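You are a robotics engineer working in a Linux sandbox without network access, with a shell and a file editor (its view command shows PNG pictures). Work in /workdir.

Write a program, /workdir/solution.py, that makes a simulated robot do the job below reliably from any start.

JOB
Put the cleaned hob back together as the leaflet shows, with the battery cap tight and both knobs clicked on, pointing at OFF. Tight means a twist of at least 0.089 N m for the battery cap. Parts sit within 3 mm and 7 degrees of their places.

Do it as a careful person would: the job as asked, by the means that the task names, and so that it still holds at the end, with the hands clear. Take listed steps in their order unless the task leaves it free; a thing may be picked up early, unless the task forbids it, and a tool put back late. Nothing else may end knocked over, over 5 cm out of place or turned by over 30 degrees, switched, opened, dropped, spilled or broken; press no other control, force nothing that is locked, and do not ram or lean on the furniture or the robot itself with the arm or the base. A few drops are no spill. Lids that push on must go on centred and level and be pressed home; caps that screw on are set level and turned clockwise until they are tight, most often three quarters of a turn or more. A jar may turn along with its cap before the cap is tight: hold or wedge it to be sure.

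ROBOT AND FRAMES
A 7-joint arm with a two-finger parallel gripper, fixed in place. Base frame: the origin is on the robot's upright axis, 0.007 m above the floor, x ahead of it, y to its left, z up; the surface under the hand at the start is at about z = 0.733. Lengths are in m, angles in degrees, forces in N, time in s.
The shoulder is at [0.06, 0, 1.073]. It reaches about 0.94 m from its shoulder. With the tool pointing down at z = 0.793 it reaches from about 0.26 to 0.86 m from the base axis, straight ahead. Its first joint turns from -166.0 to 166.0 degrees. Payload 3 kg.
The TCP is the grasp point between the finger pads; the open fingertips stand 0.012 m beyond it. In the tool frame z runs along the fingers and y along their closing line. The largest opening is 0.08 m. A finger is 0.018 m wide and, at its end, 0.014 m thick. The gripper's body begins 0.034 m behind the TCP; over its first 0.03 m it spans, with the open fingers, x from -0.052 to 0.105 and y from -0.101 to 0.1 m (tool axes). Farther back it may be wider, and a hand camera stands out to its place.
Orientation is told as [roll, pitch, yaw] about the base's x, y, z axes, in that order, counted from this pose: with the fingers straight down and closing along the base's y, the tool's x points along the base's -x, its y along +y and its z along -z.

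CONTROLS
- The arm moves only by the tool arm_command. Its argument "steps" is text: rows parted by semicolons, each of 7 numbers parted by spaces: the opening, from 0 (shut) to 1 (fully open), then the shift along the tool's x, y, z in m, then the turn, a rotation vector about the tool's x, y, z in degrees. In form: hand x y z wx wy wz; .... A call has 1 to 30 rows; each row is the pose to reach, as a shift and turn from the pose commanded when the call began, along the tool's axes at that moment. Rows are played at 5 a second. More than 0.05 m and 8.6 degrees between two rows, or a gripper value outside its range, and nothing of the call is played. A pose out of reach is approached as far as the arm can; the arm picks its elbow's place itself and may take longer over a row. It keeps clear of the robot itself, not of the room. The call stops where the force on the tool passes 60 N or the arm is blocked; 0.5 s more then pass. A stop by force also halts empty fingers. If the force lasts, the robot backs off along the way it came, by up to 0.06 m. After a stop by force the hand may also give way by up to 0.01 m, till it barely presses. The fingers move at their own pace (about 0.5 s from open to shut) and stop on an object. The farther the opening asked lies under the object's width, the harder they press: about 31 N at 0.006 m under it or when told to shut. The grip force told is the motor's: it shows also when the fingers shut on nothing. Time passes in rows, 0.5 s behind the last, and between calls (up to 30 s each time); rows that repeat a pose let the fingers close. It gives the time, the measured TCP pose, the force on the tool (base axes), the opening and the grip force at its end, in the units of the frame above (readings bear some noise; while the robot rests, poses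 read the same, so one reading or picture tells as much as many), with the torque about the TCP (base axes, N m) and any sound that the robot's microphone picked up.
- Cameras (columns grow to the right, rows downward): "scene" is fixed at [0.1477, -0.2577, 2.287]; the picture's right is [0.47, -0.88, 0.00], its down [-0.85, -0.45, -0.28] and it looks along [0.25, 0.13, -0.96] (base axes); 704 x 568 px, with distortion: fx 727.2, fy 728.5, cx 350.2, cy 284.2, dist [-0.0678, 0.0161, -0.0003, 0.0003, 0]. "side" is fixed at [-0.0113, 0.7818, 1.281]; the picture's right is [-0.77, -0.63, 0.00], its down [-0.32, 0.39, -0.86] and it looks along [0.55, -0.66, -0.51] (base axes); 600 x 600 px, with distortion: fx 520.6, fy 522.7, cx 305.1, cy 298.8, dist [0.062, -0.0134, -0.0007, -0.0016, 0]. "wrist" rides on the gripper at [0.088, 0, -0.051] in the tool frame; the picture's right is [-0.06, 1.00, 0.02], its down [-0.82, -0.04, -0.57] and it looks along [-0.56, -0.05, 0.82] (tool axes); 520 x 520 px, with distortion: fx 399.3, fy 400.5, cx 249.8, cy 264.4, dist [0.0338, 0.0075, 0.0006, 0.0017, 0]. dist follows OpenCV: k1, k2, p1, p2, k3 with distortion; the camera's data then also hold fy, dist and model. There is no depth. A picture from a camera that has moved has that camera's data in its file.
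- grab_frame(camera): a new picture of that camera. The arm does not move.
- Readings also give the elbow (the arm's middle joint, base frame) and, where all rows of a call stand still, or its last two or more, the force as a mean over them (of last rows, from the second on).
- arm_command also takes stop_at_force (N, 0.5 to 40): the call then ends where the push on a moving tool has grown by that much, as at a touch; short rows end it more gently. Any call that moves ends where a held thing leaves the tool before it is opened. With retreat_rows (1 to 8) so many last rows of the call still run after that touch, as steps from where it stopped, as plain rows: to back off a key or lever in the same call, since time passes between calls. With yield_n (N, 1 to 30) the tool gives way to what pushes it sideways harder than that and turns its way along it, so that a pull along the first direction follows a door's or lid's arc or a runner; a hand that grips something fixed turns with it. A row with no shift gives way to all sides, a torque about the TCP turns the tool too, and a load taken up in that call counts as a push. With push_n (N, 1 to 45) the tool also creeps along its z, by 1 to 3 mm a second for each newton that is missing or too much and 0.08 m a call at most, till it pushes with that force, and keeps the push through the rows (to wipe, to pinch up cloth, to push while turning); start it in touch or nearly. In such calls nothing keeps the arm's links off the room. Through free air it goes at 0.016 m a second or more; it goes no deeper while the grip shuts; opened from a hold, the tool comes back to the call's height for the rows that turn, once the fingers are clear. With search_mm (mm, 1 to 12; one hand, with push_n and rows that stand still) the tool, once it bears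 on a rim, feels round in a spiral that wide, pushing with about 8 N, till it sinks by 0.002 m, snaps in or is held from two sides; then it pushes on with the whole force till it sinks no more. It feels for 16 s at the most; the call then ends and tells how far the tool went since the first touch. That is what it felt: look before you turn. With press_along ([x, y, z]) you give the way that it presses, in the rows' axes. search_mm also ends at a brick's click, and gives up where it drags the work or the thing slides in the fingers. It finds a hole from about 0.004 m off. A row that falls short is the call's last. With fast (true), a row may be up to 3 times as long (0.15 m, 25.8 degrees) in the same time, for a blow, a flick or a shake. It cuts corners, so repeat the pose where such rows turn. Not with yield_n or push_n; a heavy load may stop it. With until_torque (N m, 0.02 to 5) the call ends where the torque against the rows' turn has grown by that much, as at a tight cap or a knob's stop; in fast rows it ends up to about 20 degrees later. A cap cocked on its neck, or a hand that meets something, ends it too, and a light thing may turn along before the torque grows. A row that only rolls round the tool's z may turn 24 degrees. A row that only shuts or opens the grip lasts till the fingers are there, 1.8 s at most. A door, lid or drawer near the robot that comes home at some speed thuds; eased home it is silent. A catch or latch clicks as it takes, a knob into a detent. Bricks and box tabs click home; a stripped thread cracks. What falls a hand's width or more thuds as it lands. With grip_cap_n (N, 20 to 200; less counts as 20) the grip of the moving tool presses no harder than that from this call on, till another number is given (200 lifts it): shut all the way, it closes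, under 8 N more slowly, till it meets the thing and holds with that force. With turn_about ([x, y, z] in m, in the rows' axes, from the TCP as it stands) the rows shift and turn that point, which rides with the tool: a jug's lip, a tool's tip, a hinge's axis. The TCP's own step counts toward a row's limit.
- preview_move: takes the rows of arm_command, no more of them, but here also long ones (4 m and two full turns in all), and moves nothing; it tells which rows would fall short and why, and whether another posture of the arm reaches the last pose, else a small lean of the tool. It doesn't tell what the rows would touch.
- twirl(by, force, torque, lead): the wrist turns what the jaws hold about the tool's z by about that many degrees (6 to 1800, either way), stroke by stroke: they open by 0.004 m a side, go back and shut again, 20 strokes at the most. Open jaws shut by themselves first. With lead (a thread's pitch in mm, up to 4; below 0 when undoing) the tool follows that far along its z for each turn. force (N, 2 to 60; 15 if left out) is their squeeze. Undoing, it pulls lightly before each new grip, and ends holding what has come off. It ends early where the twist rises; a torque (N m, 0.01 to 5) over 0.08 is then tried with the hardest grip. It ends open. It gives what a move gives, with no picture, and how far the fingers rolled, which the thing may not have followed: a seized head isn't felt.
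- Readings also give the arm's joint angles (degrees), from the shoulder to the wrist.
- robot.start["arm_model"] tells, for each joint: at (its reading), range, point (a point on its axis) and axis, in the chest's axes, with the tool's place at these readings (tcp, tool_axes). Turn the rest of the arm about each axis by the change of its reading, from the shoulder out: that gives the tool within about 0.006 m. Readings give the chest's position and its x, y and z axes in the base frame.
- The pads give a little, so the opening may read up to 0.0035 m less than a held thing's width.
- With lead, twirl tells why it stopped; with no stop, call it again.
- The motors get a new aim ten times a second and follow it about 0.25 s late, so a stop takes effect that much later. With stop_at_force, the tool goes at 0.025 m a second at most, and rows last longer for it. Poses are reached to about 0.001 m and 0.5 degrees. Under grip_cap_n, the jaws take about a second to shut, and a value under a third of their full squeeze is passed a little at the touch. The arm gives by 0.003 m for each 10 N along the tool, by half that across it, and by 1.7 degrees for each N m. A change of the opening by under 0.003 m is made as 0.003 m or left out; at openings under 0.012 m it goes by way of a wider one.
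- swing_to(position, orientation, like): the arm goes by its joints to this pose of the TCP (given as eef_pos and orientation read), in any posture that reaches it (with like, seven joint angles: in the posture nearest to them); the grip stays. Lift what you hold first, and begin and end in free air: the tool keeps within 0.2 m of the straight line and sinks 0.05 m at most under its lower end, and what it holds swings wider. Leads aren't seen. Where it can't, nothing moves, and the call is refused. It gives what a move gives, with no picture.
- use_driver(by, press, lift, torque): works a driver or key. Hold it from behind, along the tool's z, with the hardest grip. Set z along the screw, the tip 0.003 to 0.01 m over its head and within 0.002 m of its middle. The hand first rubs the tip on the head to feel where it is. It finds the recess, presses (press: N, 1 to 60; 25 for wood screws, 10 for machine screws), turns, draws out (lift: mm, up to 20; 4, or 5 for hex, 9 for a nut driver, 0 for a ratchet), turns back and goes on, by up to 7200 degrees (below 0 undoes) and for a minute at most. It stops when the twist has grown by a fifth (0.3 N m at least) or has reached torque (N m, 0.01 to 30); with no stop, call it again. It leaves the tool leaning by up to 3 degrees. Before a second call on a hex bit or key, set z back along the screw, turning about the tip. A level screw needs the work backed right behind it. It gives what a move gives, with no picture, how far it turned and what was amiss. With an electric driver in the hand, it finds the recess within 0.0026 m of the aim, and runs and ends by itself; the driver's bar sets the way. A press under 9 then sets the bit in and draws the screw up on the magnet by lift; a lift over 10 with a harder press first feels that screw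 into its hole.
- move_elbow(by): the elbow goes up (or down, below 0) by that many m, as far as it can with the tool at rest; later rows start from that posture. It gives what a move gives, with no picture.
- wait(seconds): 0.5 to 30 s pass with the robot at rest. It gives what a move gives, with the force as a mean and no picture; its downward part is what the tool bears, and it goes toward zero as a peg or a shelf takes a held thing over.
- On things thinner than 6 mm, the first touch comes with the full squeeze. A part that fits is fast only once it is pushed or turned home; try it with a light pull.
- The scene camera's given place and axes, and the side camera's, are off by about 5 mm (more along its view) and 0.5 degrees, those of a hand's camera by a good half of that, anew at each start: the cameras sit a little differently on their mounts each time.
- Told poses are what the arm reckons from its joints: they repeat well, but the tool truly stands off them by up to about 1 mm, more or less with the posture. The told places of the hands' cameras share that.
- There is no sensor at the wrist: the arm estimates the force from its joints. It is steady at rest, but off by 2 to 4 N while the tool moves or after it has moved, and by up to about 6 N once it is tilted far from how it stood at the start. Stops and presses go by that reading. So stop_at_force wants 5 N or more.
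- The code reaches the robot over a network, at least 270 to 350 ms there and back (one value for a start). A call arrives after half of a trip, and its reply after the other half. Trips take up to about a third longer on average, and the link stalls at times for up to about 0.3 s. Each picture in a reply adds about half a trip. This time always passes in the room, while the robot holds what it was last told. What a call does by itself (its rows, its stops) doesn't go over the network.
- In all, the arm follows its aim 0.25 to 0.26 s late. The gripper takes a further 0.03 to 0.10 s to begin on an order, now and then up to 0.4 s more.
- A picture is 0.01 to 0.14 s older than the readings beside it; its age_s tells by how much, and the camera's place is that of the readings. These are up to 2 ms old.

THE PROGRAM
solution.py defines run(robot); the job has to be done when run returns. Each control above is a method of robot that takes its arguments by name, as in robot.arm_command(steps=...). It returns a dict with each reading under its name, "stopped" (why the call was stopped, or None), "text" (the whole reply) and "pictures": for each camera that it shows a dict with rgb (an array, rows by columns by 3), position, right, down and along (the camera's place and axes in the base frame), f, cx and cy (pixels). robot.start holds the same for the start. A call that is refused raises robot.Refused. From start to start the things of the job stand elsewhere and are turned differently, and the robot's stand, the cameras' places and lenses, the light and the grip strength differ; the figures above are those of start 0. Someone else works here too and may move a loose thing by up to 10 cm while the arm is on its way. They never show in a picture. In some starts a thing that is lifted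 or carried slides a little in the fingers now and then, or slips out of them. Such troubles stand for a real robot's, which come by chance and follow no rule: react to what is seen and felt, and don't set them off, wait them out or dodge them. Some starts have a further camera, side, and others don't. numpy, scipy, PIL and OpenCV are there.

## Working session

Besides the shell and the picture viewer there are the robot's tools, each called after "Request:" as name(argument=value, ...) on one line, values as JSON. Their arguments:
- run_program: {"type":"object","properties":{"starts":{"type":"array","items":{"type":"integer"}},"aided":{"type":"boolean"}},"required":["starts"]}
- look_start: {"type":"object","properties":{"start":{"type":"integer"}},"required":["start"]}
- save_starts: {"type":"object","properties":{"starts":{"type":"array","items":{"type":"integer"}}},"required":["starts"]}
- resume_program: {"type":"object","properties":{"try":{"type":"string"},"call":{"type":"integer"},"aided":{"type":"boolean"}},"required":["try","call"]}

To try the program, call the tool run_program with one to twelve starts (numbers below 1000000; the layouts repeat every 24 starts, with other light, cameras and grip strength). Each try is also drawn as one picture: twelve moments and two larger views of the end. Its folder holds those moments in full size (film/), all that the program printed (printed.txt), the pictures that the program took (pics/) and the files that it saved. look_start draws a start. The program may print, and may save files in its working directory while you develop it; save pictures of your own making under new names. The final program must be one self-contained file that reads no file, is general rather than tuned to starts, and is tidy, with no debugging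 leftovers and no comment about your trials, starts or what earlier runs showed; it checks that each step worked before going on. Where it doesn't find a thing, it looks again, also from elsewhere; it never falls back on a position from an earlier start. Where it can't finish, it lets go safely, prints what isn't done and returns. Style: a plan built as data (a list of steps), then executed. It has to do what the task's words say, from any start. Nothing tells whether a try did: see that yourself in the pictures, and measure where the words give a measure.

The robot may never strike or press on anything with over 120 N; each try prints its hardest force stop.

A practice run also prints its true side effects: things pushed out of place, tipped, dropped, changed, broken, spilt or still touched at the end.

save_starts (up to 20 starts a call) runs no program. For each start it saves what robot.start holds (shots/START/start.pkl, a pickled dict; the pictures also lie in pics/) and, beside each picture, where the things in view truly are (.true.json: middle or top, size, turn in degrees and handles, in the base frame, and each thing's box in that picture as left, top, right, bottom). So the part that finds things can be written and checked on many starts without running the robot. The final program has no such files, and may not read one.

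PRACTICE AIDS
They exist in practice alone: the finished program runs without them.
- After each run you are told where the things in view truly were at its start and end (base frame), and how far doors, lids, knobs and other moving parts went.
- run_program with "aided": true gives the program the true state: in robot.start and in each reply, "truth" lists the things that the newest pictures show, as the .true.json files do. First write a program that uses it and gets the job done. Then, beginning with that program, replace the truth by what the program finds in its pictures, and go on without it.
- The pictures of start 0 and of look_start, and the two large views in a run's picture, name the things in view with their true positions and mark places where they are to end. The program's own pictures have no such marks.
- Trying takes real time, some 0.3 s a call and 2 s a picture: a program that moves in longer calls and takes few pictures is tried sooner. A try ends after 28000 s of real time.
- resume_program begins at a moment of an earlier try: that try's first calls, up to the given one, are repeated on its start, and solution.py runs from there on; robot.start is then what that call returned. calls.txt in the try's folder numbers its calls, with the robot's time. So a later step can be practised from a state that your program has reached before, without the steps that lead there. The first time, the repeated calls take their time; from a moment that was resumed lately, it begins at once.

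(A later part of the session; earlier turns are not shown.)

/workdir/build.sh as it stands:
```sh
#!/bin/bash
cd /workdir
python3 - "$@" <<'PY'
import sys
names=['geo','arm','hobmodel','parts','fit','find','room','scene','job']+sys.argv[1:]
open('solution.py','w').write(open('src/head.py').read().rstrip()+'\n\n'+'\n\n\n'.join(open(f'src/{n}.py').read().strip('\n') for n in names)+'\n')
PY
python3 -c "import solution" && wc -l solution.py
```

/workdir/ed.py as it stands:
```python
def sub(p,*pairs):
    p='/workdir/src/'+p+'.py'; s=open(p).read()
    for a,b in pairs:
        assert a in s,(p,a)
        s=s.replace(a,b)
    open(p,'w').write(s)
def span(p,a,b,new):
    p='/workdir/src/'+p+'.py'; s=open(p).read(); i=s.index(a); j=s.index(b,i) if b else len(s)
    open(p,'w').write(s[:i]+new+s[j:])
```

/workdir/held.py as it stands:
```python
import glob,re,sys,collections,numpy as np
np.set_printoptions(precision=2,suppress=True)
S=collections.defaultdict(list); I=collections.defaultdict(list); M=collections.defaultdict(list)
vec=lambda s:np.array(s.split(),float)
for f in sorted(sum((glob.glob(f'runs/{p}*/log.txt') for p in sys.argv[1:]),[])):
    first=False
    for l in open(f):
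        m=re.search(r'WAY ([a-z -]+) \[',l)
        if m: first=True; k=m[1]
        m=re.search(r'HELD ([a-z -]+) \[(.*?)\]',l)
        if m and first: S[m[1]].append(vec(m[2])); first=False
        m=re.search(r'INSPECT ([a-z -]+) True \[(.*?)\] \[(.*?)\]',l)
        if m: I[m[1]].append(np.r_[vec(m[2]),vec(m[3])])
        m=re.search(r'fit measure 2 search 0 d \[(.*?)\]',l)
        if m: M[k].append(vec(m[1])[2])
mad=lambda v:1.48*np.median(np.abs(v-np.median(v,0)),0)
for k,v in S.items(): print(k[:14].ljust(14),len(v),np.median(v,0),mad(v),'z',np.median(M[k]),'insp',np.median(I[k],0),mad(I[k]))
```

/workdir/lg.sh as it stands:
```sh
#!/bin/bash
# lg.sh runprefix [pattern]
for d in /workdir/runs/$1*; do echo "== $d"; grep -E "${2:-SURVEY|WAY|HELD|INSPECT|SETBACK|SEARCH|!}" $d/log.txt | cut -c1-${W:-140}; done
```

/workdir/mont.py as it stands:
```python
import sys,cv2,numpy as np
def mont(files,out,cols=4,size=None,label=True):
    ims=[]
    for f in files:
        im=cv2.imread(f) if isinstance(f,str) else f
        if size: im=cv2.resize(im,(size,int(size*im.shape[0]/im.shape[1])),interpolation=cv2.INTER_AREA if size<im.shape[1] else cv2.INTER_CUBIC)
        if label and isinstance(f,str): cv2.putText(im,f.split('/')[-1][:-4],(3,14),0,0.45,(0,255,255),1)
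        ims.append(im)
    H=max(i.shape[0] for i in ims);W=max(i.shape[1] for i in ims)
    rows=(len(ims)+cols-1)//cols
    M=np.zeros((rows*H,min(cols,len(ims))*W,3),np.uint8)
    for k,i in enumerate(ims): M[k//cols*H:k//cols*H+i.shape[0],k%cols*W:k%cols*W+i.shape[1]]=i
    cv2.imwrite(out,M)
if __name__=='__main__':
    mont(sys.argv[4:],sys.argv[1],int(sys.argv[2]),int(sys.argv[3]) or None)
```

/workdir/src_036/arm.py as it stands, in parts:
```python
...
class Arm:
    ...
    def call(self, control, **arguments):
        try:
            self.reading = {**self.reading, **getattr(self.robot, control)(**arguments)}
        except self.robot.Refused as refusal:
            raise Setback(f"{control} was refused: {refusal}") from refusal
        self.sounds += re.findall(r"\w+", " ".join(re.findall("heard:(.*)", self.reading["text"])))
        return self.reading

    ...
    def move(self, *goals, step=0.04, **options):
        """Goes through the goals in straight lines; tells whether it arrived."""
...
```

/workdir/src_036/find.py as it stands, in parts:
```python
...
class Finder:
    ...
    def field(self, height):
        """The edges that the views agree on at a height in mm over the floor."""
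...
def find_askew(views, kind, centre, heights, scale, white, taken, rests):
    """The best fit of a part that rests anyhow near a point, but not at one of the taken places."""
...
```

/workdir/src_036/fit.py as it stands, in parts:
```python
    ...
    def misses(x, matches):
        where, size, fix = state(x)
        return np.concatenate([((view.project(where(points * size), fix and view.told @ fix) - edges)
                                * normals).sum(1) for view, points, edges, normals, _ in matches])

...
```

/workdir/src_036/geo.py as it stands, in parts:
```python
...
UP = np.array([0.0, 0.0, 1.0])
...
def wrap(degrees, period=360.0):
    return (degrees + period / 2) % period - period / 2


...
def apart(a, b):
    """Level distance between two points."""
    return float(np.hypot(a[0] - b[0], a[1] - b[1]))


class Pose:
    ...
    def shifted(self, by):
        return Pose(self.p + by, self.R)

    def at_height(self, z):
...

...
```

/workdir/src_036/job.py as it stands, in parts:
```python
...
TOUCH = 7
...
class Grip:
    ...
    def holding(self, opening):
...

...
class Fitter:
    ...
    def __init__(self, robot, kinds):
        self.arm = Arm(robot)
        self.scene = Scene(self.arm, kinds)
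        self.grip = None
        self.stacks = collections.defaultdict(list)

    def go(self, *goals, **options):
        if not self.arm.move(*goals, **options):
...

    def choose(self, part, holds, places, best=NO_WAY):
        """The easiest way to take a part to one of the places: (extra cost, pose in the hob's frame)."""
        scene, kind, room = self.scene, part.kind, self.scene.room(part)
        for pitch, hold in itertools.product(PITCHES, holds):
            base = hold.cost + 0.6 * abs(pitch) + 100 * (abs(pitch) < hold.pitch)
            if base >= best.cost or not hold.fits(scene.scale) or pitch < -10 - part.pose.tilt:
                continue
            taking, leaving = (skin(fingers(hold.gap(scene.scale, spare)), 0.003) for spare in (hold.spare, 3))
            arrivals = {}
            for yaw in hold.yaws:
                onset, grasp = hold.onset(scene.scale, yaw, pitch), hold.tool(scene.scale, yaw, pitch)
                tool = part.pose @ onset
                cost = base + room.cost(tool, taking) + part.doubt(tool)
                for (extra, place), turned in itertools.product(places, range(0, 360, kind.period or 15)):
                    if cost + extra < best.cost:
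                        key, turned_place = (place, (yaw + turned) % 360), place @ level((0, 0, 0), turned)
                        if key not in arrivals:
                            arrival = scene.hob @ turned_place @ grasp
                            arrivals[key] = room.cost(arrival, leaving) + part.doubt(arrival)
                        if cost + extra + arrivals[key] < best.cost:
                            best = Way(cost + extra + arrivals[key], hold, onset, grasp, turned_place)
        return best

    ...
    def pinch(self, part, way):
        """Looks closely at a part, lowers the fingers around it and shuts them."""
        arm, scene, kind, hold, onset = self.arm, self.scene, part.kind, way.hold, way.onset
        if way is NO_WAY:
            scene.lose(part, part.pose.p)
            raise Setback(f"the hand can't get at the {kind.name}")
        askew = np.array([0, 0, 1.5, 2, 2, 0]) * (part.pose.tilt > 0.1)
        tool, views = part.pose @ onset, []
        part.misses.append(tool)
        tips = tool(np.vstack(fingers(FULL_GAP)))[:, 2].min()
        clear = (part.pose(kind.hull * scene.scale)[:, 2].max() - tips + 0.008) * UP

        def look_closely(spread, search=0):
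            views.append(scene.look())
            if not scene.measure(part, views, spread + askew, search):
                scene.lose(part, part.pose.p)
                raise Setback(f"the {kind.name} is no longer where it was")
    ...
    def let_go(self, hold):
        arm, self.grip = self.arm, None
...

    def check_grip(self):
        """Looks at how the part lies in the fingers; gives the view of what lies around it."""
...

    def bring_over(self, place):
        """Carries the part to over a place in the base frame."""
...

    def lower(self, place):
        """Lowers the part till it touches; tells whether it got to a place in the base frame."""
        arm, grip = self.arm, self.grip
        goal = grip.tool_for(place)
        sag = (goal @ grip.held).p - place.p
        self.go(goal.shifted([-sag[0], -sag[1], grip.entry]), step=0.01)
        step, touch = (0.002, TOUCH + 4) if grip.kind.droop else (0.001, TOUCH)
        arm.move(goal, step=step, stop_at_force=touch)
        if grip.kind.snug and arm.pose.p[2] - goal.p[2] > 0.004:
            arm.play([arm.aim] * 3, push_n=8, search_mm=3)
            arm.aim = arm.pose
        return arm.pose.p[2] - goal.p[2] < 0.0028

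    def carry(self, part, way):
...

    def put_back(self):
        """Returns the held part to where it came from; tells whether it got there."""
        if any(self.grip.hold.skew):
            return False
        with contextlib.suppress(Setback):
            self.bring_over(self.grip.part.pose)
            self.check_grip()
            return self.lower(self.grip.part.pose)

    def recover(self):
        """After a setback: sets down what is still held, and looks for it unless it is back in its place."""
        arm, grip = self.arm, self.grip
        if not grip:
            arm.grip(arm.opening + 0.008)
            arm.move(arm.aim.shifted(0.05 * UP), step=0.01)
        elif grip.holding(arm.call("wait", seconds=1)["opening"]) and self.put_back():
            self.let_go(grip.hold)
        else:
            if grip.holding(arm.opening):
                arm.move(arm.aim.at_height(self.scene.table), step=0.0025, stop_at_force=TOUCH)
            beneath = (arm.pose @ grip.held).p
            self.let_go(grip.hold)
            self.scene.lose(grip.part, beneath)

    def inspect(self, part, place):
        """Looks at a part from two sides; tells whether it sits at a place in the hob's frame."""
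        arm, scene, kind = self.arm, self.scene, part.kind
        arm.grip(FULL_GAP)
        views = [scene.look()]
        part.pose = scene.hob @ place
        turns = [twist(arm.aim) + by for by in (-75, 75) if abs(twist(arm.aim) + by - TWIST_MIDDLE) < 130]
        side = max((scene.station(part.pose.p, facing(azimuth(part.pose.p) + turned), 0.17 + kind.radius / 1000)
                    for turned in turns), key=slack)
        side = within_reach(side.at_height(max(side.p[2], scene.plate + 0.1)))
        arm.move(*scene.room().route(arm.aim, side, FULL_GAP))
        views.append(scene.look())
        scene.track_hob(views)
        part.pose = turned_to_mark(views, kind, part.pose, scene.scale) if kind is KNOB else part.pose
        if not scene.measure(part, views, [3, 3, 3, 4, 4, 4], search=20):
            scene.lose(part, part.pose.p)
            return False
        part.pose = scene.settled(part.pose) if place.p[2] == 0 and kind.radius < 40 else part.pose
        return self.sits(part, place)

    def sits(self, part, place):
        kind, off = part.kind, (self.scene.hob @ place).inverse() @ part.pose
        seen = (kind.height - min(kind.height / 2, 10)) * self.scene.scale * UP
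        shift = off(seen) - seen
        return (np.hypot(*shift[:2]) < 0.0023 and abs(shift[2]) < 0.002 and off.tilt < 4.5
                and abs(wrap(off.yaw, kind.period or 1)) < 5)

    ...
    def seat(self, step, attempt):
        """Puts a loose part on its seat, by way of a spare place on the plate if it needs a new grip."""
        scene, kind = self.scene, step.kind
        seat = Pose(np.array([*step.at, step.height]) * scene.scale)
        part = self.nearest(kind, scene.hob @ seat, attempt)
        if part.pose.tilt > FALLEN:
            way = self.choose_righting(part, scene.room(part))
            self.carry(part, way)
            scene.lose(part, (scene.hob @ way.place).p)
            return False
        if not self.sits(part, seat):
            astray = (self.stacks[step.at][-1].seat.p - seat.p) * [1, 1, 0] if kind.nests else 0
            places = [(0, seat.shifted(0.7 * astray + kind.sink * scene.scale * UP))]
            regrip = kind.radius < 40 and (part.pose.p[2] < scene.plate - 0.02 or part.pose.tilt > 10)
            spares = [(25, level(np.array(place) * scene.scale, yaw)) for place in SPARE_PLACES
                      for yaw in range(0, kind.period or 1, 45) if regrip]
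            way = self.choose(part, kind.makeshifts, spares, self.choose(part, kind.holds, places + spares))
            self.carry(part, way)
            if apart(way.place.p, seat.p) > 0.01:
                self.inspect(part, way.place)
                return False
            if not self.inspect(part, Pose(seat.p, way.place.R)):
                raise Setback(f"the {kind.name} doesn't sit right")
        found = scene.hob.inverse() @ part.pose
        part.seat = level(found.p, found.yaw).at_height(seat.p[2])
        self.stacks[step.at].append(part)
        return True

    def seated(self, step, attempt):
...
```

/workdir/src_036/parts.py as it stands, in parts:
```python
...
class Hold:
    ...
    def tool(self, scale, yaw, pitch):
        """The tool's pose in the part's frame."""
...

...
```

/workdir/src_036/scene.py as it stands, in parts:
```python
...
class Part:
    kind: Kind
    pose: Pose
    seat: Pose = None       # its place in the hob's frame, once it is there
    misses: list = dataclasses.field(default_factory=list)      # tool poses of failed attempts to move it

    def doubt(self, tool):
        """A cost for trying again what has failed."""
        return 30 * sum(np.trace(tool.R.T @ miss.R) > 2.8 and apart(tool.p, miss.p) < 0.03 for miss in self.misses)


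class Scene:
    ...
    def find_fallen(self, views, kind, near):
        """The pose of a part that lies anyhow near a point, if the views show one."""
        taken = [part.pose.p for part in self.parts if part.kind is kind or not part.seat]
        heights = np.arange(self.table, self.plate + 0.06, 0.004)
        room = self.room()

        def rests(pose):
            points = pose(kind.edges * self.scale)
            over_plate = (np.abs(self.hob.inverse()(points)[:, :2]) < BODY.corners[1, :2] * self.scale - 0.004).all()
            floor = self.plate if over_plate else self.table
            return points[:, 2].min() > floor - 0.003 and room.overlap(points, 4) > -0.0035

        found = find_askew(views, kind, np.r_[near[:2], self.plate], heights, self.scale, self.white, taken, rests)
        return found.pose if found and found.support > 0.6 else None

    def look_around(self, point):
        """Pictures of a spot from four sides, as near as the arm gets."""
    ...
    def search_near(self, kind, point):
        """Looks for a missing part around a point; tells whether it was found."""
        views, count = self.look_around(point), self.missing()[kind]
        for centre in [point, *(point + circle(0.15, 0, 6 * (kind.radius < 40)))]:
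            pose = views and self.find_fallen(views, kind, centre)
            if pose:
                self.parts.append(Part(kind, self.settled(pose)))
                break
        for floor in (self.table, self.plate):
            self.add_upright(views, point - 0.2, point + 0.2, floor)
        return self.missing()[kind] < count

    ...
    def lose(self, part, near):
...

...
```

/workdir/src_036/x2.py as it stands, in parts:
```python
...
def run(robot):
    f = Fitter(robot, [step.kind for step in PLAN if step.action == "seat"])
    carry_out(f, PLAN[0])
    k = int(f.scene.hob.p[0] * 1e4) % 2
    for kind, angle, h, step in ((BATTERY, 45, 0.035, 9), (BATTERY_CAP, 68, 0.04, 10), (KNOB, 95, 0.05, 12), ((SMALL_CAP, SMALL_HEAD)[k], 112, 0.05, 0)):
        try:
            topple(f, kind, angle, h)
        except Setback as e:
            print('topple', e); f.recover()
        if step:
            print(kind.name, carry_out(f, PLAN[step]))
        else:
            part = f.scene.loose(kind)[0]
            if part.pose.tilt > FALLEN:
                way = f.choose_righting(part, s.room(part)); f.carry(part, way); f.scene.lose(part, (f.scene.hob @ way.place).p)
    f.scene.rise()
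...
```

```bash
cd /workdir && python3 held.py 036 031; cat ca.sh show.py; ls runs/036_start140 | head
```

```text
wide-holed dri 20 [-1.15 -1.3  -0.4 ] [2.15 0.59 1.92] z 0.3 insp [ 0.1  0.8  0.2  0.  -0.5  0. ] [1.18 0.59 0.15 0.3  0.15 0.  ]
narrow-holed d 21 [-0.5 -0.6 -0.2] [3.85 1.63 1.63] z 0.45 insp [ 0.1  0.4  0.2  0.  -0.4  0. ] [0.44 0.59 0.3  0.15 0.15 0.  ]
large burner h 21 [ 0.3 -0.1 -0.2] [0.44 0.59 0.59] z -0.3 insp [0.   0.1  0.2  0.05 0.   0.2 ] [0.3  0.37 0.15 0.44 0.3  0.3 ]
small burner h 22 [0.3 0.1 0. ] [0.37 0.59 0.3 ] z -0.2 insp [-0.2   0.35  0.2   0.05  0.15  0.05] [0.3  0.52 0.37 0.37 0.37 0.22]
large flame ri 19 [ 0.  -0.3 -0.2] [0.3  0.74 0.3 ] z 0.5 insp [-0.3  0.7  0.3 -0.1  0.1  0. ] [0.59 0.59 0.15 0.15 0.3  0.  ]
small flame ri 19 [0.3 0.  0. ] [0.59 0.59 0.44] z 0.45 insp [-0.3  1.   0.1  0.3  0.3  0. ] [0.59 0.59 0.3  0.44 0.74 0.  ]
large burner c 20 [-0.15  0.1   0.05] [0.22 0.44 0.52] z -0.4 insp [ 0.1  0.6 -0.1  0.   0.6  0. ] [0.44 0.44 0.3  0.44 0.3  0.  ]
small burner c 21 [ 0.  -0.2 -0.1] [0.3  0.59 0.59] z -0.55 insp [-0.1  0.8 -0.3  0.1  0.2  0. ] [0.74 1.04 0.3  0.59 0.44 0.  ]
battery        19 [-0.2 -0.2 -0.2] [0.15 0.44 0.15] z -0.3 insp [ 0.4  0.2 -0.1  0.5 -0.3  0. ] [0.3  0.3  0.44 0.3  0.3  0.  ]
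battery cap    21 [-0.2 -0.1 -0.3] [0.3  0.74 0.44] z -0.6 insp [-0.2  0.  -0.4  0.1  0.6  0. ] [0.15 0.15 0.59 0.44 0.44 0.15]
knob           46 [ 0.05 -0.1  -0.25] [0.37 0.44 0.37] z 0.05 insp [ 0.   0.  -0.4  0.2  0.  -0.9] [0.15 0.3  0.3  0.3  0.44 1.18]
pan support    32 [ 0.  -0.1  0. ] [0.3  0.59 0.3 ] z 0.1 insp [ 0.1   0.25  0.2   0.05 -0.1   0.  ] [0.59 0.52 0.15 0.22 0.15 0.15]
#!/bin/bash
python3 - "$@" <<'P'
import sys,re,glob
d=glob.glob('/workdir/runs/'+sys.argv[1])[0]; a=list(map(int,sys.argv[2:]))
for l in open(d+'/log.txt'):
    n=int(l[1:l.index(']')])
    if any(a[i]<=n<=a[i+1] for i in range(0,len(a),2)) and not re.search(r"\['stops so far[^']*'\]|track_hob",l):
        l=re.sub(r' J \[.*','',l.rstrip()).replace('arm_command','').replace(',','').replace("'",'').replace('stop_at_force','saf'); print(re.sub(' +',' ',l)[:130])
P
import sys,glob,cv2,numpy as np
from mont import mont
d=glob.glob('/workdir/runs/'+sys.argv[1])[0]
n=[int(l.split()[0]) for l in open(d+'/calls.txt') if 'grab_frame' in l]
files=dict(zip(n,sorted(glob.glob(d+'/pics/*wrist.png'),key=lambda f:int(f.split('/')[-1].split('_')[0]))[1:]))
a=list(map(int,sys.argv[2:])); ims=[]
for k in files:
    if any(a[i]<=k<=a[i+1] for i in range(0,len(a),2)):
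        im=cv2.imread(files[k]); cv2.putText(im,str(k),(5,30),0,1,(0,255,0),2); ims.append(im)
mont(ims,'/workdir/v/show.png',min(4,len(ims)),380 if len(ims)>2 else 520)
calls.txt
film
film.png
log.txt
pics
printed.txt
solution.py
survey.pkl
```

```bash
cd /workdir && W=170 ./lg.sh 036_start140 | sed -n 60,80p; ./ca.sh 036_start140 172 203; python3 show.py 036_start140 172 192 244 250
```

```text
[276] HELD small burner head [ 0.   0.  -0.1] [0. 0. 0.]
[278]   ! ['stopped in row 16: the force on the tool changed by as much as was ask'] 
[279] SETBACK in carry the small burner head doesn't go into its seat
[283] HELD small burner head [ 0.2 -0.2 -0.1] [0. 0. 0.]
[286]   ! ['stopped in row 4: the force on the tool changed by as much as was aske'] 
[287]   ! ['stopped in row 3: the force on the tool changed by as much as was aske'] 
[300] SEARCH search_near small burner head [([586.0, 43.0, 759.0], 178)] cpu 9
[300] WAY small burner head [586.   42.5 759.1] cost 75 width 61 lean 50>56 twist 41->76 slack 114 cpu 0.4 [ 163.7 -108.    29.6] 
[314] HELD small burner head [-0.2  0.6 -0. ] [0. 0. 0.]
[330] SEARCH search_near small burner head [([594.0, -304.0, 809.0], 0)] cpu 9
[330] WAY small burner head [ 593.9 -303.7  808.9] cost 6 width 61 lean 10>10 twist 41->82 slack 164 cpu 0.5 [105.   40.    5.5] 
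[330] WAY small burner head [ 593.9 -303.7  808.9] cost 6 width 61 lean 10>10 twist 41->82 slack 164 cpu 0.3 [105.   40.    5.5] 
[343] HELD small burner head [ 0.3  0.1 -0.2] [0. 0. 0.]
[353] INSPECT small burner head True [-0.3  1.  -0.2] [ 0.4  0.3 -0. ]
[353] WAY large flame ring [ 755.2 -372.3  740.5] cost 13 width 59 lean 10>10 twist 63->39 slack 24 cpu 0.7 [-105.    39.9   20. ] 
[353] WAY large flame ring [ 755.2 -372.3  740.5] cost 13 width 59 lean 10>10 twist 63->39 slack 24 cpu 0.3 [-105.    39.9   20. ] 
[367] HELD large flame ring [0.8 0.4 0.3] [0. 0. 0.]
[376] INSPECT large flame ring True [0.6 1.  0.2] [ 0.9  0.4 -0.1]
[376] WAY small flame ring [ 553.2 -578.3  740.5] cost 9 width 43 lean 10>10 twist 40->82 slack 62 cpu 0.9 [104.8  40.7  20. ] 
[376] WAY small flame ring [ 553.2 -578.3  740.5] cost 9 width 43 lean 10>10 twist 40->82 slack 62 cpu 0.3 [104.8  40.7  20. ] 
[390] HELD small flame ring [ 0.7  0.7 -0.1] [0. 0. 0.]
[172] askew 4 [575.8 -93.5 808.9] None
[172] askew 4 [725.8 -93.5 808.9] (array([697.5 -78.2 781.5]) 57 np.float64(0.22))
[172] askew 4 [650.8 36.4 808.9] (array([585.7 38.8 745.3]) 3 np.float64(0.72))
[172] SEARCH search_near small burner head [([586.0 39.0 745.0] 3)] cpu 29
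[172] WAY small burner head [585.7 38.8 745.3] cost 8 width 61 lean 7>10 twist -106->113 slack 246 cpu 0.4 [105. 40. 5.5]
[172] WAY small burner head [585.7 38.8 745.3] cost 8 width 61 lean 7>10 twist -106->113 slack 246 cpu 0.3 [105. 40. 5.5]
[173] . 406.2 [0.6193 -0.1058 1.1107] [0.0 0.2 169.7] F [1.7 1.4 1.1] M 0.06 o 0.0798
[174] . swing_to 414.0 [0.586 0.0378 1.1105] [-2.0 -7.1 -101.5] F [2.9 0.3 0.1] M -0.14 o 0.0798
[175] . 416.9 [0.586 0.0374 0.8505] [-2.0 -7.1 -101.5] F [2.7 2.1 -0.5] M 0.13 o 0.0798
[176] fit measure 1 search 20 d [ 0.6 -0.8 1. ] [-3. -1. 0.4] sup 0.66/0.66 n 248
[177] . 419.4 [0.5861 0.0374 0.8508] [-2.0 -7.1 -101.5] F [2.7 2.0 -0.4] M 0.13 o 0.0689
[178] . {saf: 9} 422.2 [0.5871 0.0376 0.8019] [-0.3 -9.7 -101.5] F [2.9 0.9 -0.1] M 0.11 o 0.0689
[179] fit measure 2 search 0 d [ 0.1 -0.2 -0.4] [-0.6 -0.1 -0.1] sup 0.70/0.76 n 457
[180] . 424.3 [0.5862 0.0386 0.789] [-0.3 -10.3 -101.5] F [4.4 1.7 -0.6] M 0.09 o 0.0689
[181] . {saf: 7} 428.0 [0.5866 0.0381 0.7622] [0.1 -10.6 -101.6] F [1.9 1.8 -1.4] M 0.18 o 0.0689
[182] . 429.4 [0.5865 0.0381 0.7622] [0.1 -10.6 -101.6] F [1.9 1.9 -1.4] M 0.18 o 0.0594
[183] . 430.8 [0.5864 0.038 0.7817] [0.1 -10.6 -101.6] F [1.7 0.8 -1.7] M 0.05 o 0.0594
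[184] . 436.8 [0.7018 -0.0747 0.8666] [1.5 1.5 9.6] F [2.1 2.0 0.4] M 0.09 o 0.0594
[185] . 440.8 [0.5811 -0.1408 0.8914] [0.4 -10.0 97.1] F [1.4 0.0 0.0] M 0.07 o 0.0591
[186] fit follow 1 search 0 d [0. 0.4 0.3] [0. 0. 0.] sup 0.47/0.47 n 135
[186] fit follow 1 search 45 d [-0. 0.4 0.4] [0. 0. 0.] sup 0.47/0.47 n 135
[186] fit follow 1 search 45 d [0.1 0.4 0.3] [-0. 0.1 -0. ] sup 0.45/0.45 n 135
[186] HELD small burner head [0. 0.4 0.3] [0. 0. 0.]
[187] . 443.4 [0.5815 -0.141 0.8572] [0.4 -10.0 97.5] F [1.8 0.1 0.0] M 0.24 o 0.0591
[188] . {saf: 7} 448.6 [0.5817 -0.1413 0.8366] [0.2 -10.0 97.1] F [1.2 1.5 1.8] M 0.28 o 0.0591
[189] . {saf: 7} 450.0 [0.5815 -0.1419 0.8366] [0.3 -10.0 97.2] F [0.6 0.7 -0.2] M 0.28 o 0.0591
[189] ! [stopped in row 3: the force on the tool changed by as much as was aske]
[190] . 452.0 [0.5806 -0.1415 0.891] [0.3 -10.0 97.2] F [1.4 1.4 -1.0] M 0.16 o 0.0591
[191] fit follow 1 search 0 d [ 0.4 0. -0.3] [0. 0. 0.] sup 0.50/0.50 n 135
[191] fit follow 1 search 45 d [ 0.7 0.2 -0.5] [0. 0. 0.] sup 0.44/0.44 n 135
[191] fit follow 1 search 45 d [ 0. -0. -0.1] [ 0. -0.5 -0. ] sup 0.52/0.52 n 136
[191] HELD small burner head [ 0.4 0. -0.3] [0. 0. 0.]
[192] . 454.6 [0.5807 -0.1415 0.8562] [0.3 -10.0 97.2] F [2.1 2.1 -0.3] M 0.31 o 0.0591
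[193] . {saf: 7} 459.8 [0.5817 -0.1412 0.8366] [0.2 -10.0 97.2] F [2.7 1.0 2.9] M 0.34 o 0.0591
[194] . {saf: 7} 461.3 [0.5813 -0.141 0.8366] [0.1 -10.2 97.3] F [1.8 0.8 1.0] M 0.27 o 0.0591
[194] ! [stopped in row 3: the force on the tool changed by as much as was aske]
[195] . 463.3 [0.5809 -0.141 0.8913] [0.2 -10.2 97.2] F [2.4 1.1 -0.7] M 0.04 o 0.0591
[196] fit follow 1 search 0 d [-0.1 -0. 0.1] [0. 0. 0.] sup 0.44/0.44 n 135
[196] fit follow 1 search 45 d [-0.1 -0. 0.1] [0. 0. 0.] sup 0.44/0.44 n 135
[196] fit follow 1 search 45 d [-0.3 -0.1 0.2] [ 0. -0.3 0. ] sup 0.45/0.45 n 134
[196] HELD small burner head [0. 0. 0.] [0. 0. 0.]
[197] . 465.9 [0.581 -0.1422 0.8556] [0.2 -10.2 97.3] F [1.2 0.7 -0.5] M 0.14 o 0.0591
[198] . {saf: 7} 470.0 [0.5815 -0.1423 0.8442] [0.2 -10.2 97.2] F [1.3 0.8 0.6] M 0.17 o 0.0591
[198] ! [stopped in row 17: the force on the tool changed by as much as was ask]
[199] . 471.8 [0.5809 -0.1421 0.8916] [0.2 -10.2 97.2] F [0.9 1.7 -0.8] M -0.07 o 0.0591
[200] fit follow 1 search 0 d [-0.4 -0.1 0.6] [0. 0. 0.] sup 0.45/0.45 n 135
[200] fit follow 1 search 45 d [-0.6 -0.1 0.8] [0. 0. 0.] sup 0.45/0.45 n 136
[200] fit follow 1 search 45 d [-0.4 -0.1 0.2] [-0. -0.9 -0. ] sup 0.46/0.46 n 136
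[200] HELD small burner head [-0.4 -0.1 0.6] [0. 0. 0.]
[201] . 474.4 [0.5804 -0.1402 0.8569] [0.1 -10.2 97.3] F [1.6 1.8 0.8] M 0.2 o 0.0591
[202] . {saf: 7} 479.4 [0.5816 -0.1401 0.8399] [0.2 -10.2 97.3] F [4.2 0.7 -0.1] M 0.12 o 0.0588
[202] ! [stopped in row 21: the force on the tool changed by as much as was ask]
[203] . 481.4 [0.5804 -0.1398 0.8906] [0.1 -10.2 97.2] F [3.4 2.5 0.5] M 0.05 o 0.0588
```

View /workdir/v/show.png

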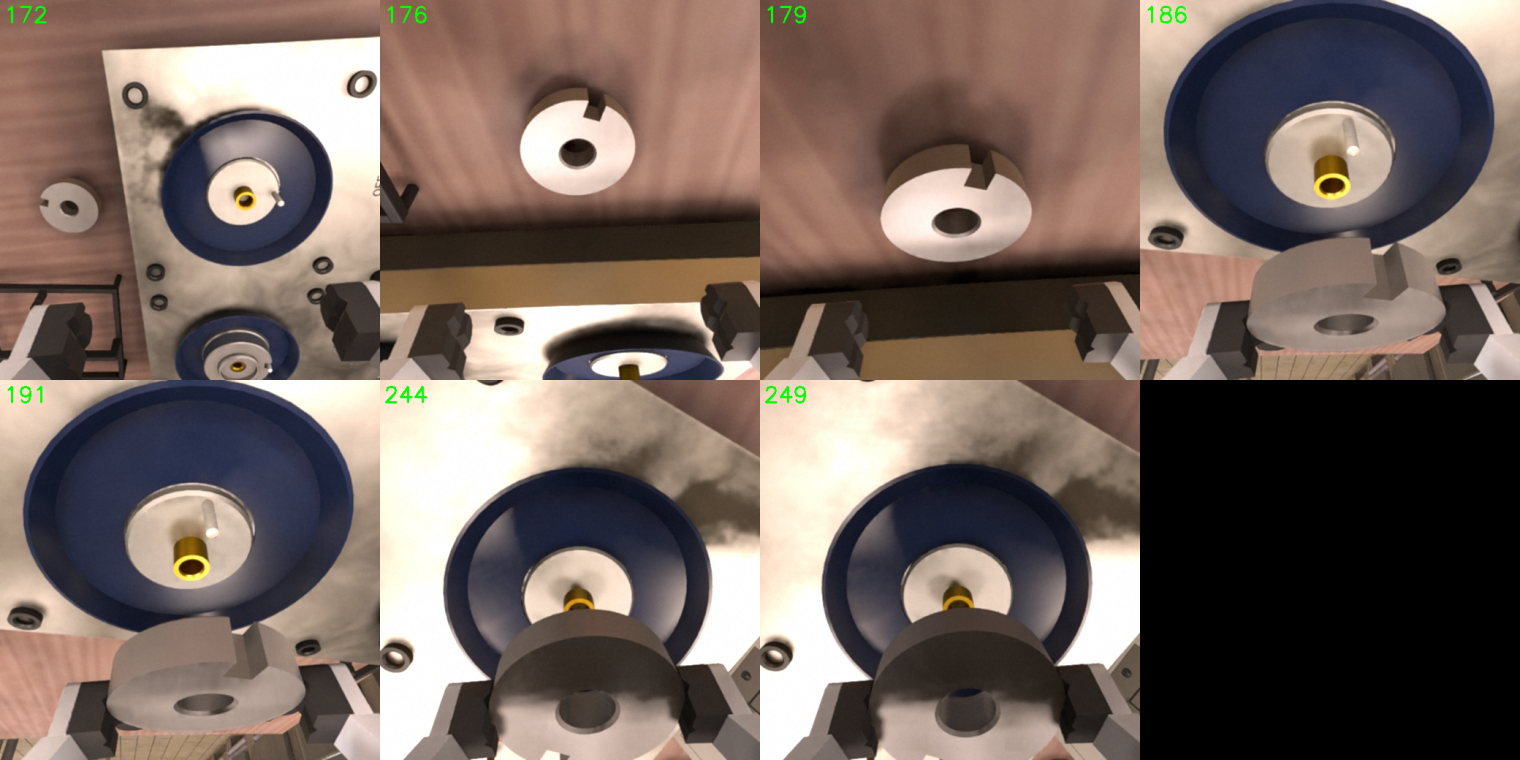

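```bash
cd /workdir && W=150 ./lg.sh 036_start143 "WAY small burner cap|HELD small burner cap|INSPECT|SETBACK|SEARCH" | sed -n 1,60p
```

```text
== /workdir/runs/036_start143
[76] INSPECT wide-holed drip bowl True [-1.   0.1  0.3] [ 0.2 -0.2 -0.1]
[96] SEARCH search_near narrow-holed drip bowl [([595.0, -419.0, 748.0], 0)] cpu 9
[96] SETBACK in pinch the narrow-holed drip bowl is no longer where it was
[121] INSPECT narrow-holed drip bowl True [-0.2 -0.8  0.1] [ 0.  -0.4  0. ]
[145] INSPECT large burner head True [-1.2 -0.4 -0.1] [0.2 0.2 0.4]
[170] INSPECT small burner head False [0.3 0.3 0.1] [-0.1  0.4 -5.5]
[170] SETBACK in seat the small burner head doesn't sit right
[184] SETBACK in carry the arm stopped: stopped in row 3: the held thing left the tool; the commanded pose is now the measured one
[200] SEARCH search_near small burner head [([494.0, -114.0, 823.0], 1)] cpu 10
[224] INSPECT large flame ring True [-1.2 -0.9  0. ] [-0.2  0.9  0. ]
[246] INSPECT small flame ring True [-0.1  1.3 -0.2] [-0.5  1.1 -0. ]
[269] INSPECT large burner cap True [-0.8 -0.1 -0.2] [-0.4  1.1 -0. ]
[269] WAY small burner cap [694.4 113.8 747.9] cost 6 width 43 lean 10>10 twist 20->50 slack 121 cpu 0.6 [105.  40.  30.] 
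[269] WAY small burner cap [694.4 113.8 747.9] cost 6 width 43 lean 10>10 twist 20->50 slack 121 cpu 0.3 [105.  40.  30.] 
[283] HELD small burner cap [ 1.5  0.  -2.3] [0. 0. 0.]
[287] HELD small burner cap [0. 0. 0.] [0. 0. 0.]
[291] HELD small burner cap [0. 0. 0.] [0. 0. 0.]
[295] HELD small burner cap [0. 0. 0.] [0. 0. 0.]
[299] HELD small burner cap [0. 0. 0.] [0. 0. 0.]
[303] HELD small burner cap [0. 0. 0.] [0. 0. 0.]
[307] HELD small burner cap [0. 0. 0.] [0. 0. 0.]
[311] HELD small burner cap [0. 0. 0.] [0. 0. 0.]
[314] SETBACK in carry the small burner cap doesn't go into its seat
[317] HELD small burner cap [ 0.1 -0.   0.1] [0. 0. 0.]
[334] SEARCH search_near small burner cap [([694.0, 114.0, 748.0], 0)] cpu 7
[334] WAY small burner cap [694.4 113.8 747.9] cost 6 width 43 lean 10>10 twist 20->50 slack 121 cpu 0.6 [105.  40.  30.] 
[334] WAY small burner cap [694.4 113.8 747.9] cost 6 width 43 lean 10>10 twist 20->50 slack 121 cpu 0.3 [105.  40.  30.] 
[348] HELD small burner cap [ 0.8  0.2 -2.9] [0. 0. 0.]
[352] HELD small burner cap [0. 0. 0.] [0. 0. 0.]
[356] HELD small burner cap [0. 0. 0.] [0. 0. 0.]
[360] HELD small burner cap [0. 0. 0.] [0. 0. 0.]
[364] HELD small burner cap [0. 0. 0.] [0. 0. 0.]
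[368] HELD small burner cap [0. 0. 0.] [0. 0. 0.]
[372] HELD small burner cap [-1.6  0.1  1.5] [0. 0. 0.]
[381] INSPECT small burner cap True [ 0.5 -2.2 -0.9] [-0.   0.4 -0. ]
[405] INSPECT battery True [ 0.4  0.2 -0.3] [ 0.6  0.2 -0. ]
[430] INSPECT battery cap True [-0.2 -0.1  0.1] [ 0.1  1.1 -0. ]
[494] INSPECT battery cap True [-0.6 -0.2 -1.2] [0.4 0.6 0.1]
[517] INSPECT knob True [ 0.6 -1.  -0.3] [ 0.   0.  -2.6]
[540] INSPECT knob True [ 0.1 -0.5 -0.8] [ 0.4  0.  -3. ]
[564] INSPECT knob True [ 0.2  0.1 -0.3] [ 0.6  0.2 -1. ]
[588] INSPECT knob True [-0.2  0.1 -1. ] [-0.1  0.4  1.4]
[611] INSPECT knob True [-0.1  0.2 -1.5] [ 0.3 -0.1 -1.4]
[634] INSPECT pan support True [-1.   0.9  0.3] [ 0.2  0.1 -0.1]
[657] INSPECT pan support True [ 0.2  0.3 -0. ] [ 0.  -0.  -0.1]
```

```bash
cd /workdir && ./ca.sh 036_start143 278 291 368 376 200 200; python3 show.py 036_start143 273 288 372 381; W=150 ./lg.sh 036_start143 "WAY knob|INSPECT knob|HELD knob|heard"
```

```text
[200] askew 4 [ 493.5 -114.7 817.6] (array([ 494.1 -113.6 823.1]) 1 np.float64(0.79))
[200] SEARCH search_near small burner head [([494.0 -114.0 823.0] 1)] cpu 10
[200] WAY large flame ring [788.3 398.1 747.9] cost 19 width 59 lean 25>25 twist 136->38 slack 20 cpu 0.9 [-105.8 39.7 20. ]
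[200] WAY large flame ring [788.3 398.1 747.9] cost 19 width 59 lean 25>25 twist 136->38 slack 20 cpu 0.3 [-105.8 39.7 20. ]
[278] . {saf: 7} 623.0 [0.6942 0.1131 0.7641] [-0.1 9.9 30.2] F [-0.3 0.1 1.4] M 0.29 o 0.0529
[279] . 625.0 [0.6941 0.1132 0.7641] [-0.1 9.9 30.2] F [-0.4 0.1 1.7] M 0.29 o 0.0421
[280] . 626.4 [0.6939 0.1132 0.7838] [-0.1 9.9 30.2] F [-0.3 -0.5 -0.5] M 0.16 o 0.0421
[281] . 632.2 [0.494 -0.115 0.9073] [0.2 10.1 35.6] F [0.9 1.8 -0.5] M 0.09 o 0.0414
[282] . 633.2 [0.4933 -0.1149 0.907] [0.2 10.1 36.1] F [1.1 1.7 -0.4] M 0.14 o 0.0414
[283] fit follow 1 search 0 d [-0.3 -0.1 -0.1] [0. 0. 0.] sup 0.22/0.22 n 60
[283] fit follow 1 search 45 d [ 1.5 0. -2.3] [0. 0. 0.] sup 0.46/0.46 n 56
[283] fit follow 1 search 45 d [ 1.2 0.1 -2.1] [ 0. -0.3 0. ] sup 0.43/0.43 n 58
[283] HELD small burner cap [ 1.5 0. -2.3] [0. 0. 0.]
[284] . 635.8 [0.4941 -0.1137 0.8688] [-0.4 10.0 36.0] F [-0.4 0.5 0.0] M 0.19 o 0.0414
[285] . {saf: 7} 638.2 [0.4947 -0.1137 0.8644] [-0.4 10.0 36.0] F [-0.8 0.4 1.5] M 0.14 o 0.0414
[285] ! [stopped in row 8: the force on the tool changed by as much as was aske]
[286] . 640.0 [0.4939 -0.1138 0.9071] [-0.4 10.0 36.0] F [-0.4 0.7 -1.1] M 0.09 o 0.0414
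[287] fit follow 1 search 0 d [ 0. 0.1 -0.1] [0. 0. 0.] sup 0.39/0.39 n 57
[287] fit follow 1 search 45 d [ 0.9 -0.1 -0.9] [0. 0. 0.] sup 0.46/0.46 n 57
[287] fit follow 1 search 45 d [ 0.1 -0.1 -0.6] [ 0. -1. 0.] sup 0.47/0.47 n 57
[287] HELD small burner cap [0. 0. 0.] [0. 0. 0.]
[288] . 642.6 [0.4932 -0.114 0.8684] [0.1 9.8 35.5] F [0.7 1.3 1.2] M 0.15 o 0.0414
[289] . {saf: 7} 645.2 [0.495 -0.1143 0.8645] [0.0 9.8 35.5] F [0.0 1.6 2.9] M 0.22 o 0.0414
[289] ! [stopped in row 8: the force on the tool changed by as much as was aske]
[290] . 647.1 [0.4941 -0.1142 0.9068] [0.1 9.8 35.6] F [1.1 0.8 -0.7] M 0.09 o 0.0414
[291] fit follow 1 search 0 d [ 0. -0. -0.] [0. 0. 0.] sup 0.40/0.40 n 57
[291] fit follow 1 search 45 d [ 0.1 -0.1 -0.1] [0. 0. 0.] sup 0.40/0.40 n 57
[291] fit follow 1 search 45 d [ 0.2 -0.1 -0.1] [0. 0.1 0. ] sup 0.40/0.40 n 57
[291] HELD small burner cap [0. 0. 0.] [0. 0. 0.]
[368] fit follow 1 search 0 d [-0. -0.1 -0. ] [0. 0. 0.] sup 0.42/0.42 n 57
[368] fit follow 1 search 45 d [-0.1 -0.1 0. ] [0. 0. 0.] sup 0.42/0.42 n 57
[368] fit follow 1 search 45 d [-1. -0. 0.5] [ 0. -1. -0.] sup 0.44/0.44 n 57
[368] HELD small burner cap [0. 0. 0.] [0. 0. 0.]
[369] . 802.7 [0.4928 -0.1133 0.8681] [0.3 9.9 35.6] F [-0.3 0.0 0.5] M 0.2 o 0.0418
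[370] . {saf: 7} 805.2 [0.4934 -0.1133 0.8637] [0.3 9.9 35.6] F [-0.1 -0.2 2.6] M 0.22 o 0.0418
[370] ! [stopped in row 8: the force on the tool changed by as much as was aske]
[371] . 807.0 [0.4931 -0.1133 0.9052] [0.3 9.9 35.6] F [0.2 0.1 -1.6] M 0.19 o 0.0418
[372] fit follow 1 search 0 d [-0. -0.4 0.2] [0. 0. 0.] sup 0.33/0.33 n 57
[372] fit follow 1 search 45 d [-1.6 0.1 1.5] [0. 0. 0.] sup 0.47/0.47 n 59
[372] fit follow 1 search 45 d [-0.6 0.1 1. ] [-0. 1.2 0. ] sup 0.45/0.45 n 58
[372] HELD small burner cap [-1.6 0.1 1.5] [0. 0. 0.]
[373] . 809.5 [0.4909 -0.116 0.8699] [0.2 9.9 35.6] F [-0.2 0.8 -0.7] M 0.21 o 0.0418
[374] . {saf: 7} 812.1 [0.4914 -0.1159 0.8636] [0.3 9.9 35.7] F [0.1 0.5 3.6] M 0.16 o 0.0418
[375] . 813.6 [0.4914 -0.116 0.8617] [0.3 9.9 35.7] F [1.2 0.8 1.0] M 0.26 o 0.0497
[376] . 815.4 [0.4919 -0.1158 0.887] [0.3 9.9 35.7] F [0.4 0.9 -1.4] M 0.07 o 0.0497
== /workdir/runs/036_start143
[494] WAY knob [ 516.8 -509.7  747.9] cost 26 width 33 lean 0>0 twist 2->38 slack 115 cpu 0.3 [ 168. -100.    0.] 
[494] WAY knob [ 516.8 -509.7  747.9] cost 26 width 33 lean 0>0 twist 2->38 slack 115 cpu 0.3 [ 168. -100.    0.] 
[508] HELD knob [-0.8  0.   1. ] [0. 0. 0.]
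[517] INSPECT knob True [ 0.6 -1.  -0.3] [ 0.   0.  -2.6]
[517] WAY knob [ 358.9 -190.6  817.6] cost 18 width 33 lean 30>30 twist 35->79 slack 156 cpu 0.7 [-105.  -108.     3.3] 
[517] WAY knob [ 358.9 -190.6  817.6] cost 18 width 33 lean 30>30 twist 35->79 slack 156 cpu 0.3 [-105.  -108.     3.3] 
[530] HELD knob [ 0.3  0.1 -0.3] [0. 0. 0.]
[540] INSPECT knob True [ 0.1 -0.5 -0.8] [ 0.4  0.  -3. ]
[540] WAY knob [325.9  79.6 819.9] cost 19 width 33 lean 30>30 twist 76->79 slack 27 cpu 0.3 [-105. -108.    2.] 
[555]   ! ['heard: snap'] 
[564] INSPECT knob True [ 0.2  0.1 -0.3] [ 0.6  0.2 -1. ]
[564] WAY knob [ 554.8 -580.4  747.9] cost 2 width 33 lean 0>0 twist -1->-60 slack 38 cpu 0.3 [ 105.  -108.     3.3] 
[564] WAY knob [ 554.8 -580.4  747.9] cost 2 width 33 lean 0>0 twist -1->-60 slack 38 cpu 0.3 [ 105.  -108.     3.3] 
[579] HELD knob [-0.3  0.8 -0.3] [0. 0. 0.]
[588] INSPECT knob True [-0.2  0.1 -1. ] [-0.1  0.4  1.4]
[588] WAY knob [ 346.1 -127.6  819.9] cost 2 width 33 lean 0>0 twist 121->120 slack 17 cpu 0.3 [ 105. -108.    2.] 
[603]   ! ['heard: snap'] 
[611] INSPECT knob True [-0.1  0.2 -1.5] [ 0.3 -0.1 -1.4]
```

View /workdir/v/show.png

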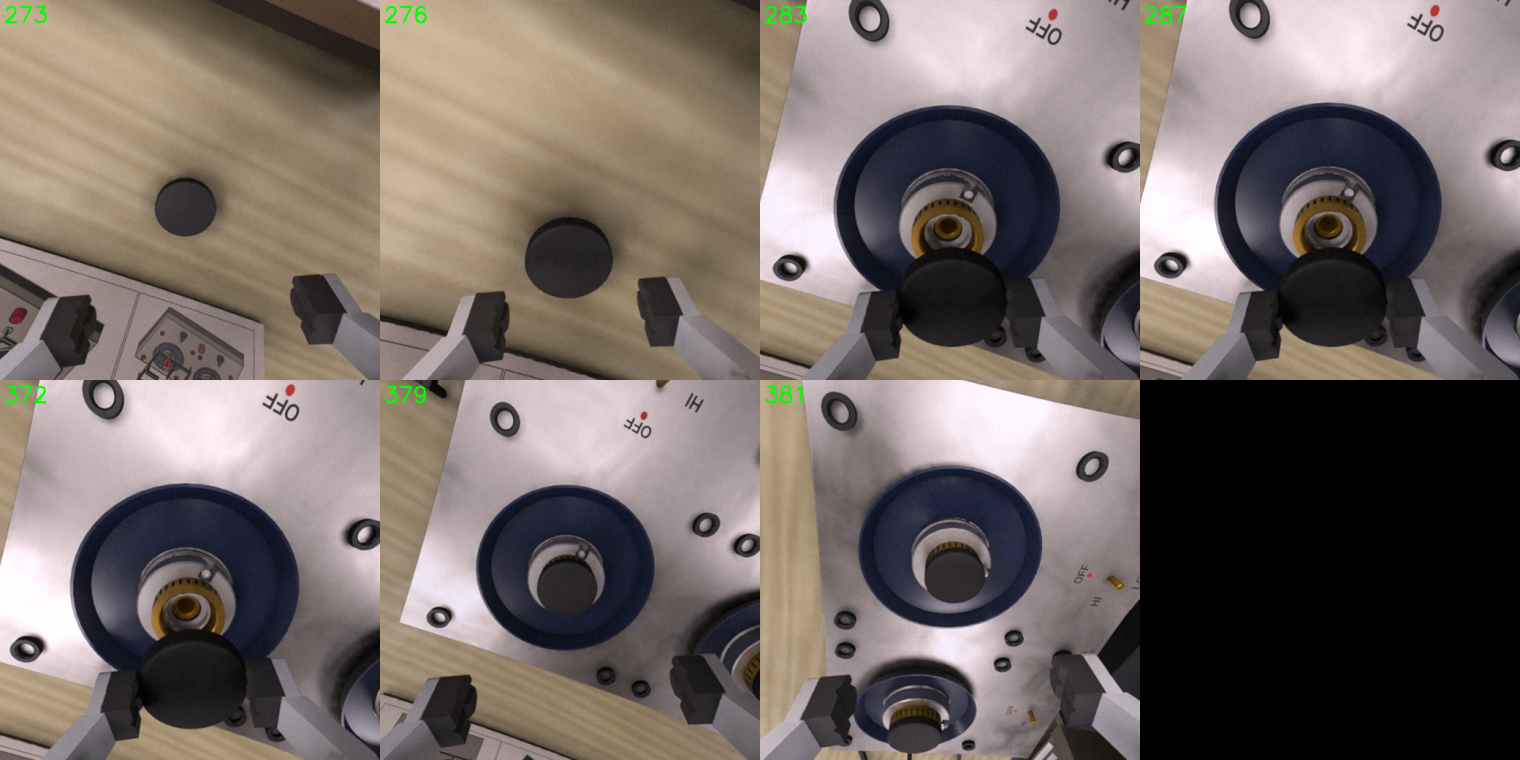

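```bash
cd /workdir && cat > drops.py <<'EOF'
import glob,re,sys
for f in sorted(sum((glob.glob(f'runs/{p}*/log.txt') for p in sys.argv[1:]),[])):
    cur=None; o=[]; pend=False; n=0
    for l in open(f):
        m=re.search(r'\[(\d+)\] WAY ([a-z -]+) \[',l)
        if m: cur=m[2]
        if 'SETBACK' in l and ('left the tool' in l or 'slipped' in l): o.append(f"{cur}@{l.split(']')[0][1:]}"); pend=True
        m=re.search(r'SEARCH (\w+) .*?\[(.*)\] cpu',l)
        if m and pend: o[-1]+=' '+m[1][7:]+re.sub(r'\.0|[\[\](),]','',m[2]).join('<>'); pend=not m[2]
    if o: print(f.split('/')[1],'; '.join(o)[:400])
EOF
python3 drops.py 01 02 03; ls runs | wc -l
```

```text
016_start121 small flame ring@201; small flame ring@223; large burner cap@267; large burner cap@289; small burner cap@354
018_start123 large flame ring@175 near<627 -309 750 0>; battery@292 near<510 -423 756 90>
020_start126 battery@279 near<716 35 743 91>
020_start127 large burner head@154 near<655 146 740 0>
020_start129 narrow-holed drip bowl@86 near<558 -413 744 0>; small flame ring@203 near<658 280 744 0>; small flame ring@228 near<658 279 744 0>
020_start135 large flame ring@182 near<751 -134 734 0>; pan support@527 near<619 -300 734 0>
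031_start127 knob@473 near<667 -164 757 124>
031_start128 small burner cap@282 near<562 -466 746 179>
031_start131 small burner head@139 near<718 -335 750 0>
031_start135 battery@256 near<520 -295 734 0>
036_start139 wide-holed drip bowl@64 near<389 784 737 0>; small burner cap@262 near<579 356 737 0>; small burner cap@291 near<570 362 737 0>
036_start140 small burner head@157 near<586 39 745 3>
036_start143 small burner head@184 near<494 -114 823 1>
036_start150 wide-holed drip bowl@65 near<590 -259 736 0>; small burner head@163 near<638 -127 736 0>; pan support@542 near<455 -303 736 0>
036_start157 large burner cap@238 near<678 362 743 0>
89
```

```bash
cd /workdir && cat > e.py <<'EOF'
from ed import *
sub('scene',('''    seat: Pose = None       # its place in the hob's frame, once it is there
    misses: list = dataclasses.field(default_factory=list)      # tool poses of failed attempts to move it

    def doubt(self, tool):
        """A cost for trying again what has failed."""
        return 30 * sum(np.trace(tool.R.T @ miss.R) > 2.8 and apart(tool.p, miss.p) < 0.03 for miss in self.misses)
''','''    seat: Pose = None       # its place in the hob's frame, once it is there
'''),
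('''            pose = views and self.find_fallen(views, kind, centre)
            if pose:
''','''            pose = self.find_fallen(views, kind, centre)
            if pose and apart(pose.p, point) > 0.06:
                pose = self.find_fallen(self.look_around(pose.p), kind, pose.p)
            if pose:
'''),
('''        found = find_askew(views, kind, np.r_[near[:2], self.plate], heights, self.scale, self.white, taken, rests)
''','''        centre = np.r_[near[:2], self.plate]
        found = views and find_askew(views, kind, centre, heights, self.scale, self.white, taken, rests)
'''))
sub('job',('part.doubt(','self.doubt('),('part.misses','self.misses'),
('''        self.stacks = collections.defaultdict(list)
''','''        self.stacks = collections.defaultdict(list)
        self.misses = []
'''),
('''    def choose(self, part, holds''','''    def doubt(self, tool):
        """A cost for a tool pose like one with which the part in question has failed to get to its place."""
        return 30 * sum(np.trace(tool.R.T @ miss.R) > 2.8 and apart(tool.p, miss.p) < 0.03 for miss in self.misses)

    def choose(self, part, holds'''),
('''        return arm.pose.p[2] - goal.p[2] < 0.0028
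''','''        return arm.pose.p[2] - goal.p[2] < 0.0028 + grip.kind.sink * grip.scale / 2
'''),
('''                and abs(wrap(off.yaw, kind.period or 1)) < 5)''','''                and abs(wrap(off.yaw, kind.period or 1)) < 7 - 40 / kind.radius)'''),
('''                self.misses.clear()
''',''),
('''        self.stacks[step.at].append(part)
''','''        self.stacks[step.at].append(part)
        self.misses.clear()
'''))
span('job','    def put_back(self):','    def inspect(','''    def put_back(self):
        """Sets the held part down where it came from, or else where it is."""
        arm, grip = self.arm, self.grip
        with contextlib.suppress(Setback):
            if not any(grip.hold.skew):
                self.bring_over(grip.part.pose)
                self.check_grip()
                if self.lower(grip.part.pose):
                    return
        if grip.holding(arm.opening):
            arm.move(arm.aim.at_height(self.scene.table), step=0.0025, stop_at_force=TOUCH)

    def recover(self):
        """After a setback: sets down what is still held, frees the hand and looks how the part lies."""
        arm, grip = self.arm, self.grip
        if not grip:
            arm.grip(arm.opening + 0.008)
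            arm.move(arm.aim.shifted(0.05 * UP), step=0.01)
            return
        if grip.holding(arm.call("wait", seconds=1)["opening"]):
            self.put_back()
        beneath = (arm.pose @ grip.held).p
        self.let_go(grip.hold)
        self.scene.lose(grip.part, beneath)

''')
EOF
PYTHONPATH=. python3 e.py; grep -n "misses" src/job.py
```

```text
62:        self.misses = []
70:        return 30 * sum(np.trace(tool.R.T @ miss.R) > 2.8 and apart(tool.p, miss.p) < 0.03 for miss in self.misses)
144:        self.misses.append(tool)
211:        self.misses.append(scene.hob @ way.place @ way.grasp)
316:        self.misses.clear()
```

```bash
cd /workdir && sed -i 's/way = f.choose_righting(part, s.room(part))/way = f.choose_righting(part, f.scene.room(part))/' src/x2.py && ./build.sh dbg res x2
```

```text
1875 solution.py
```

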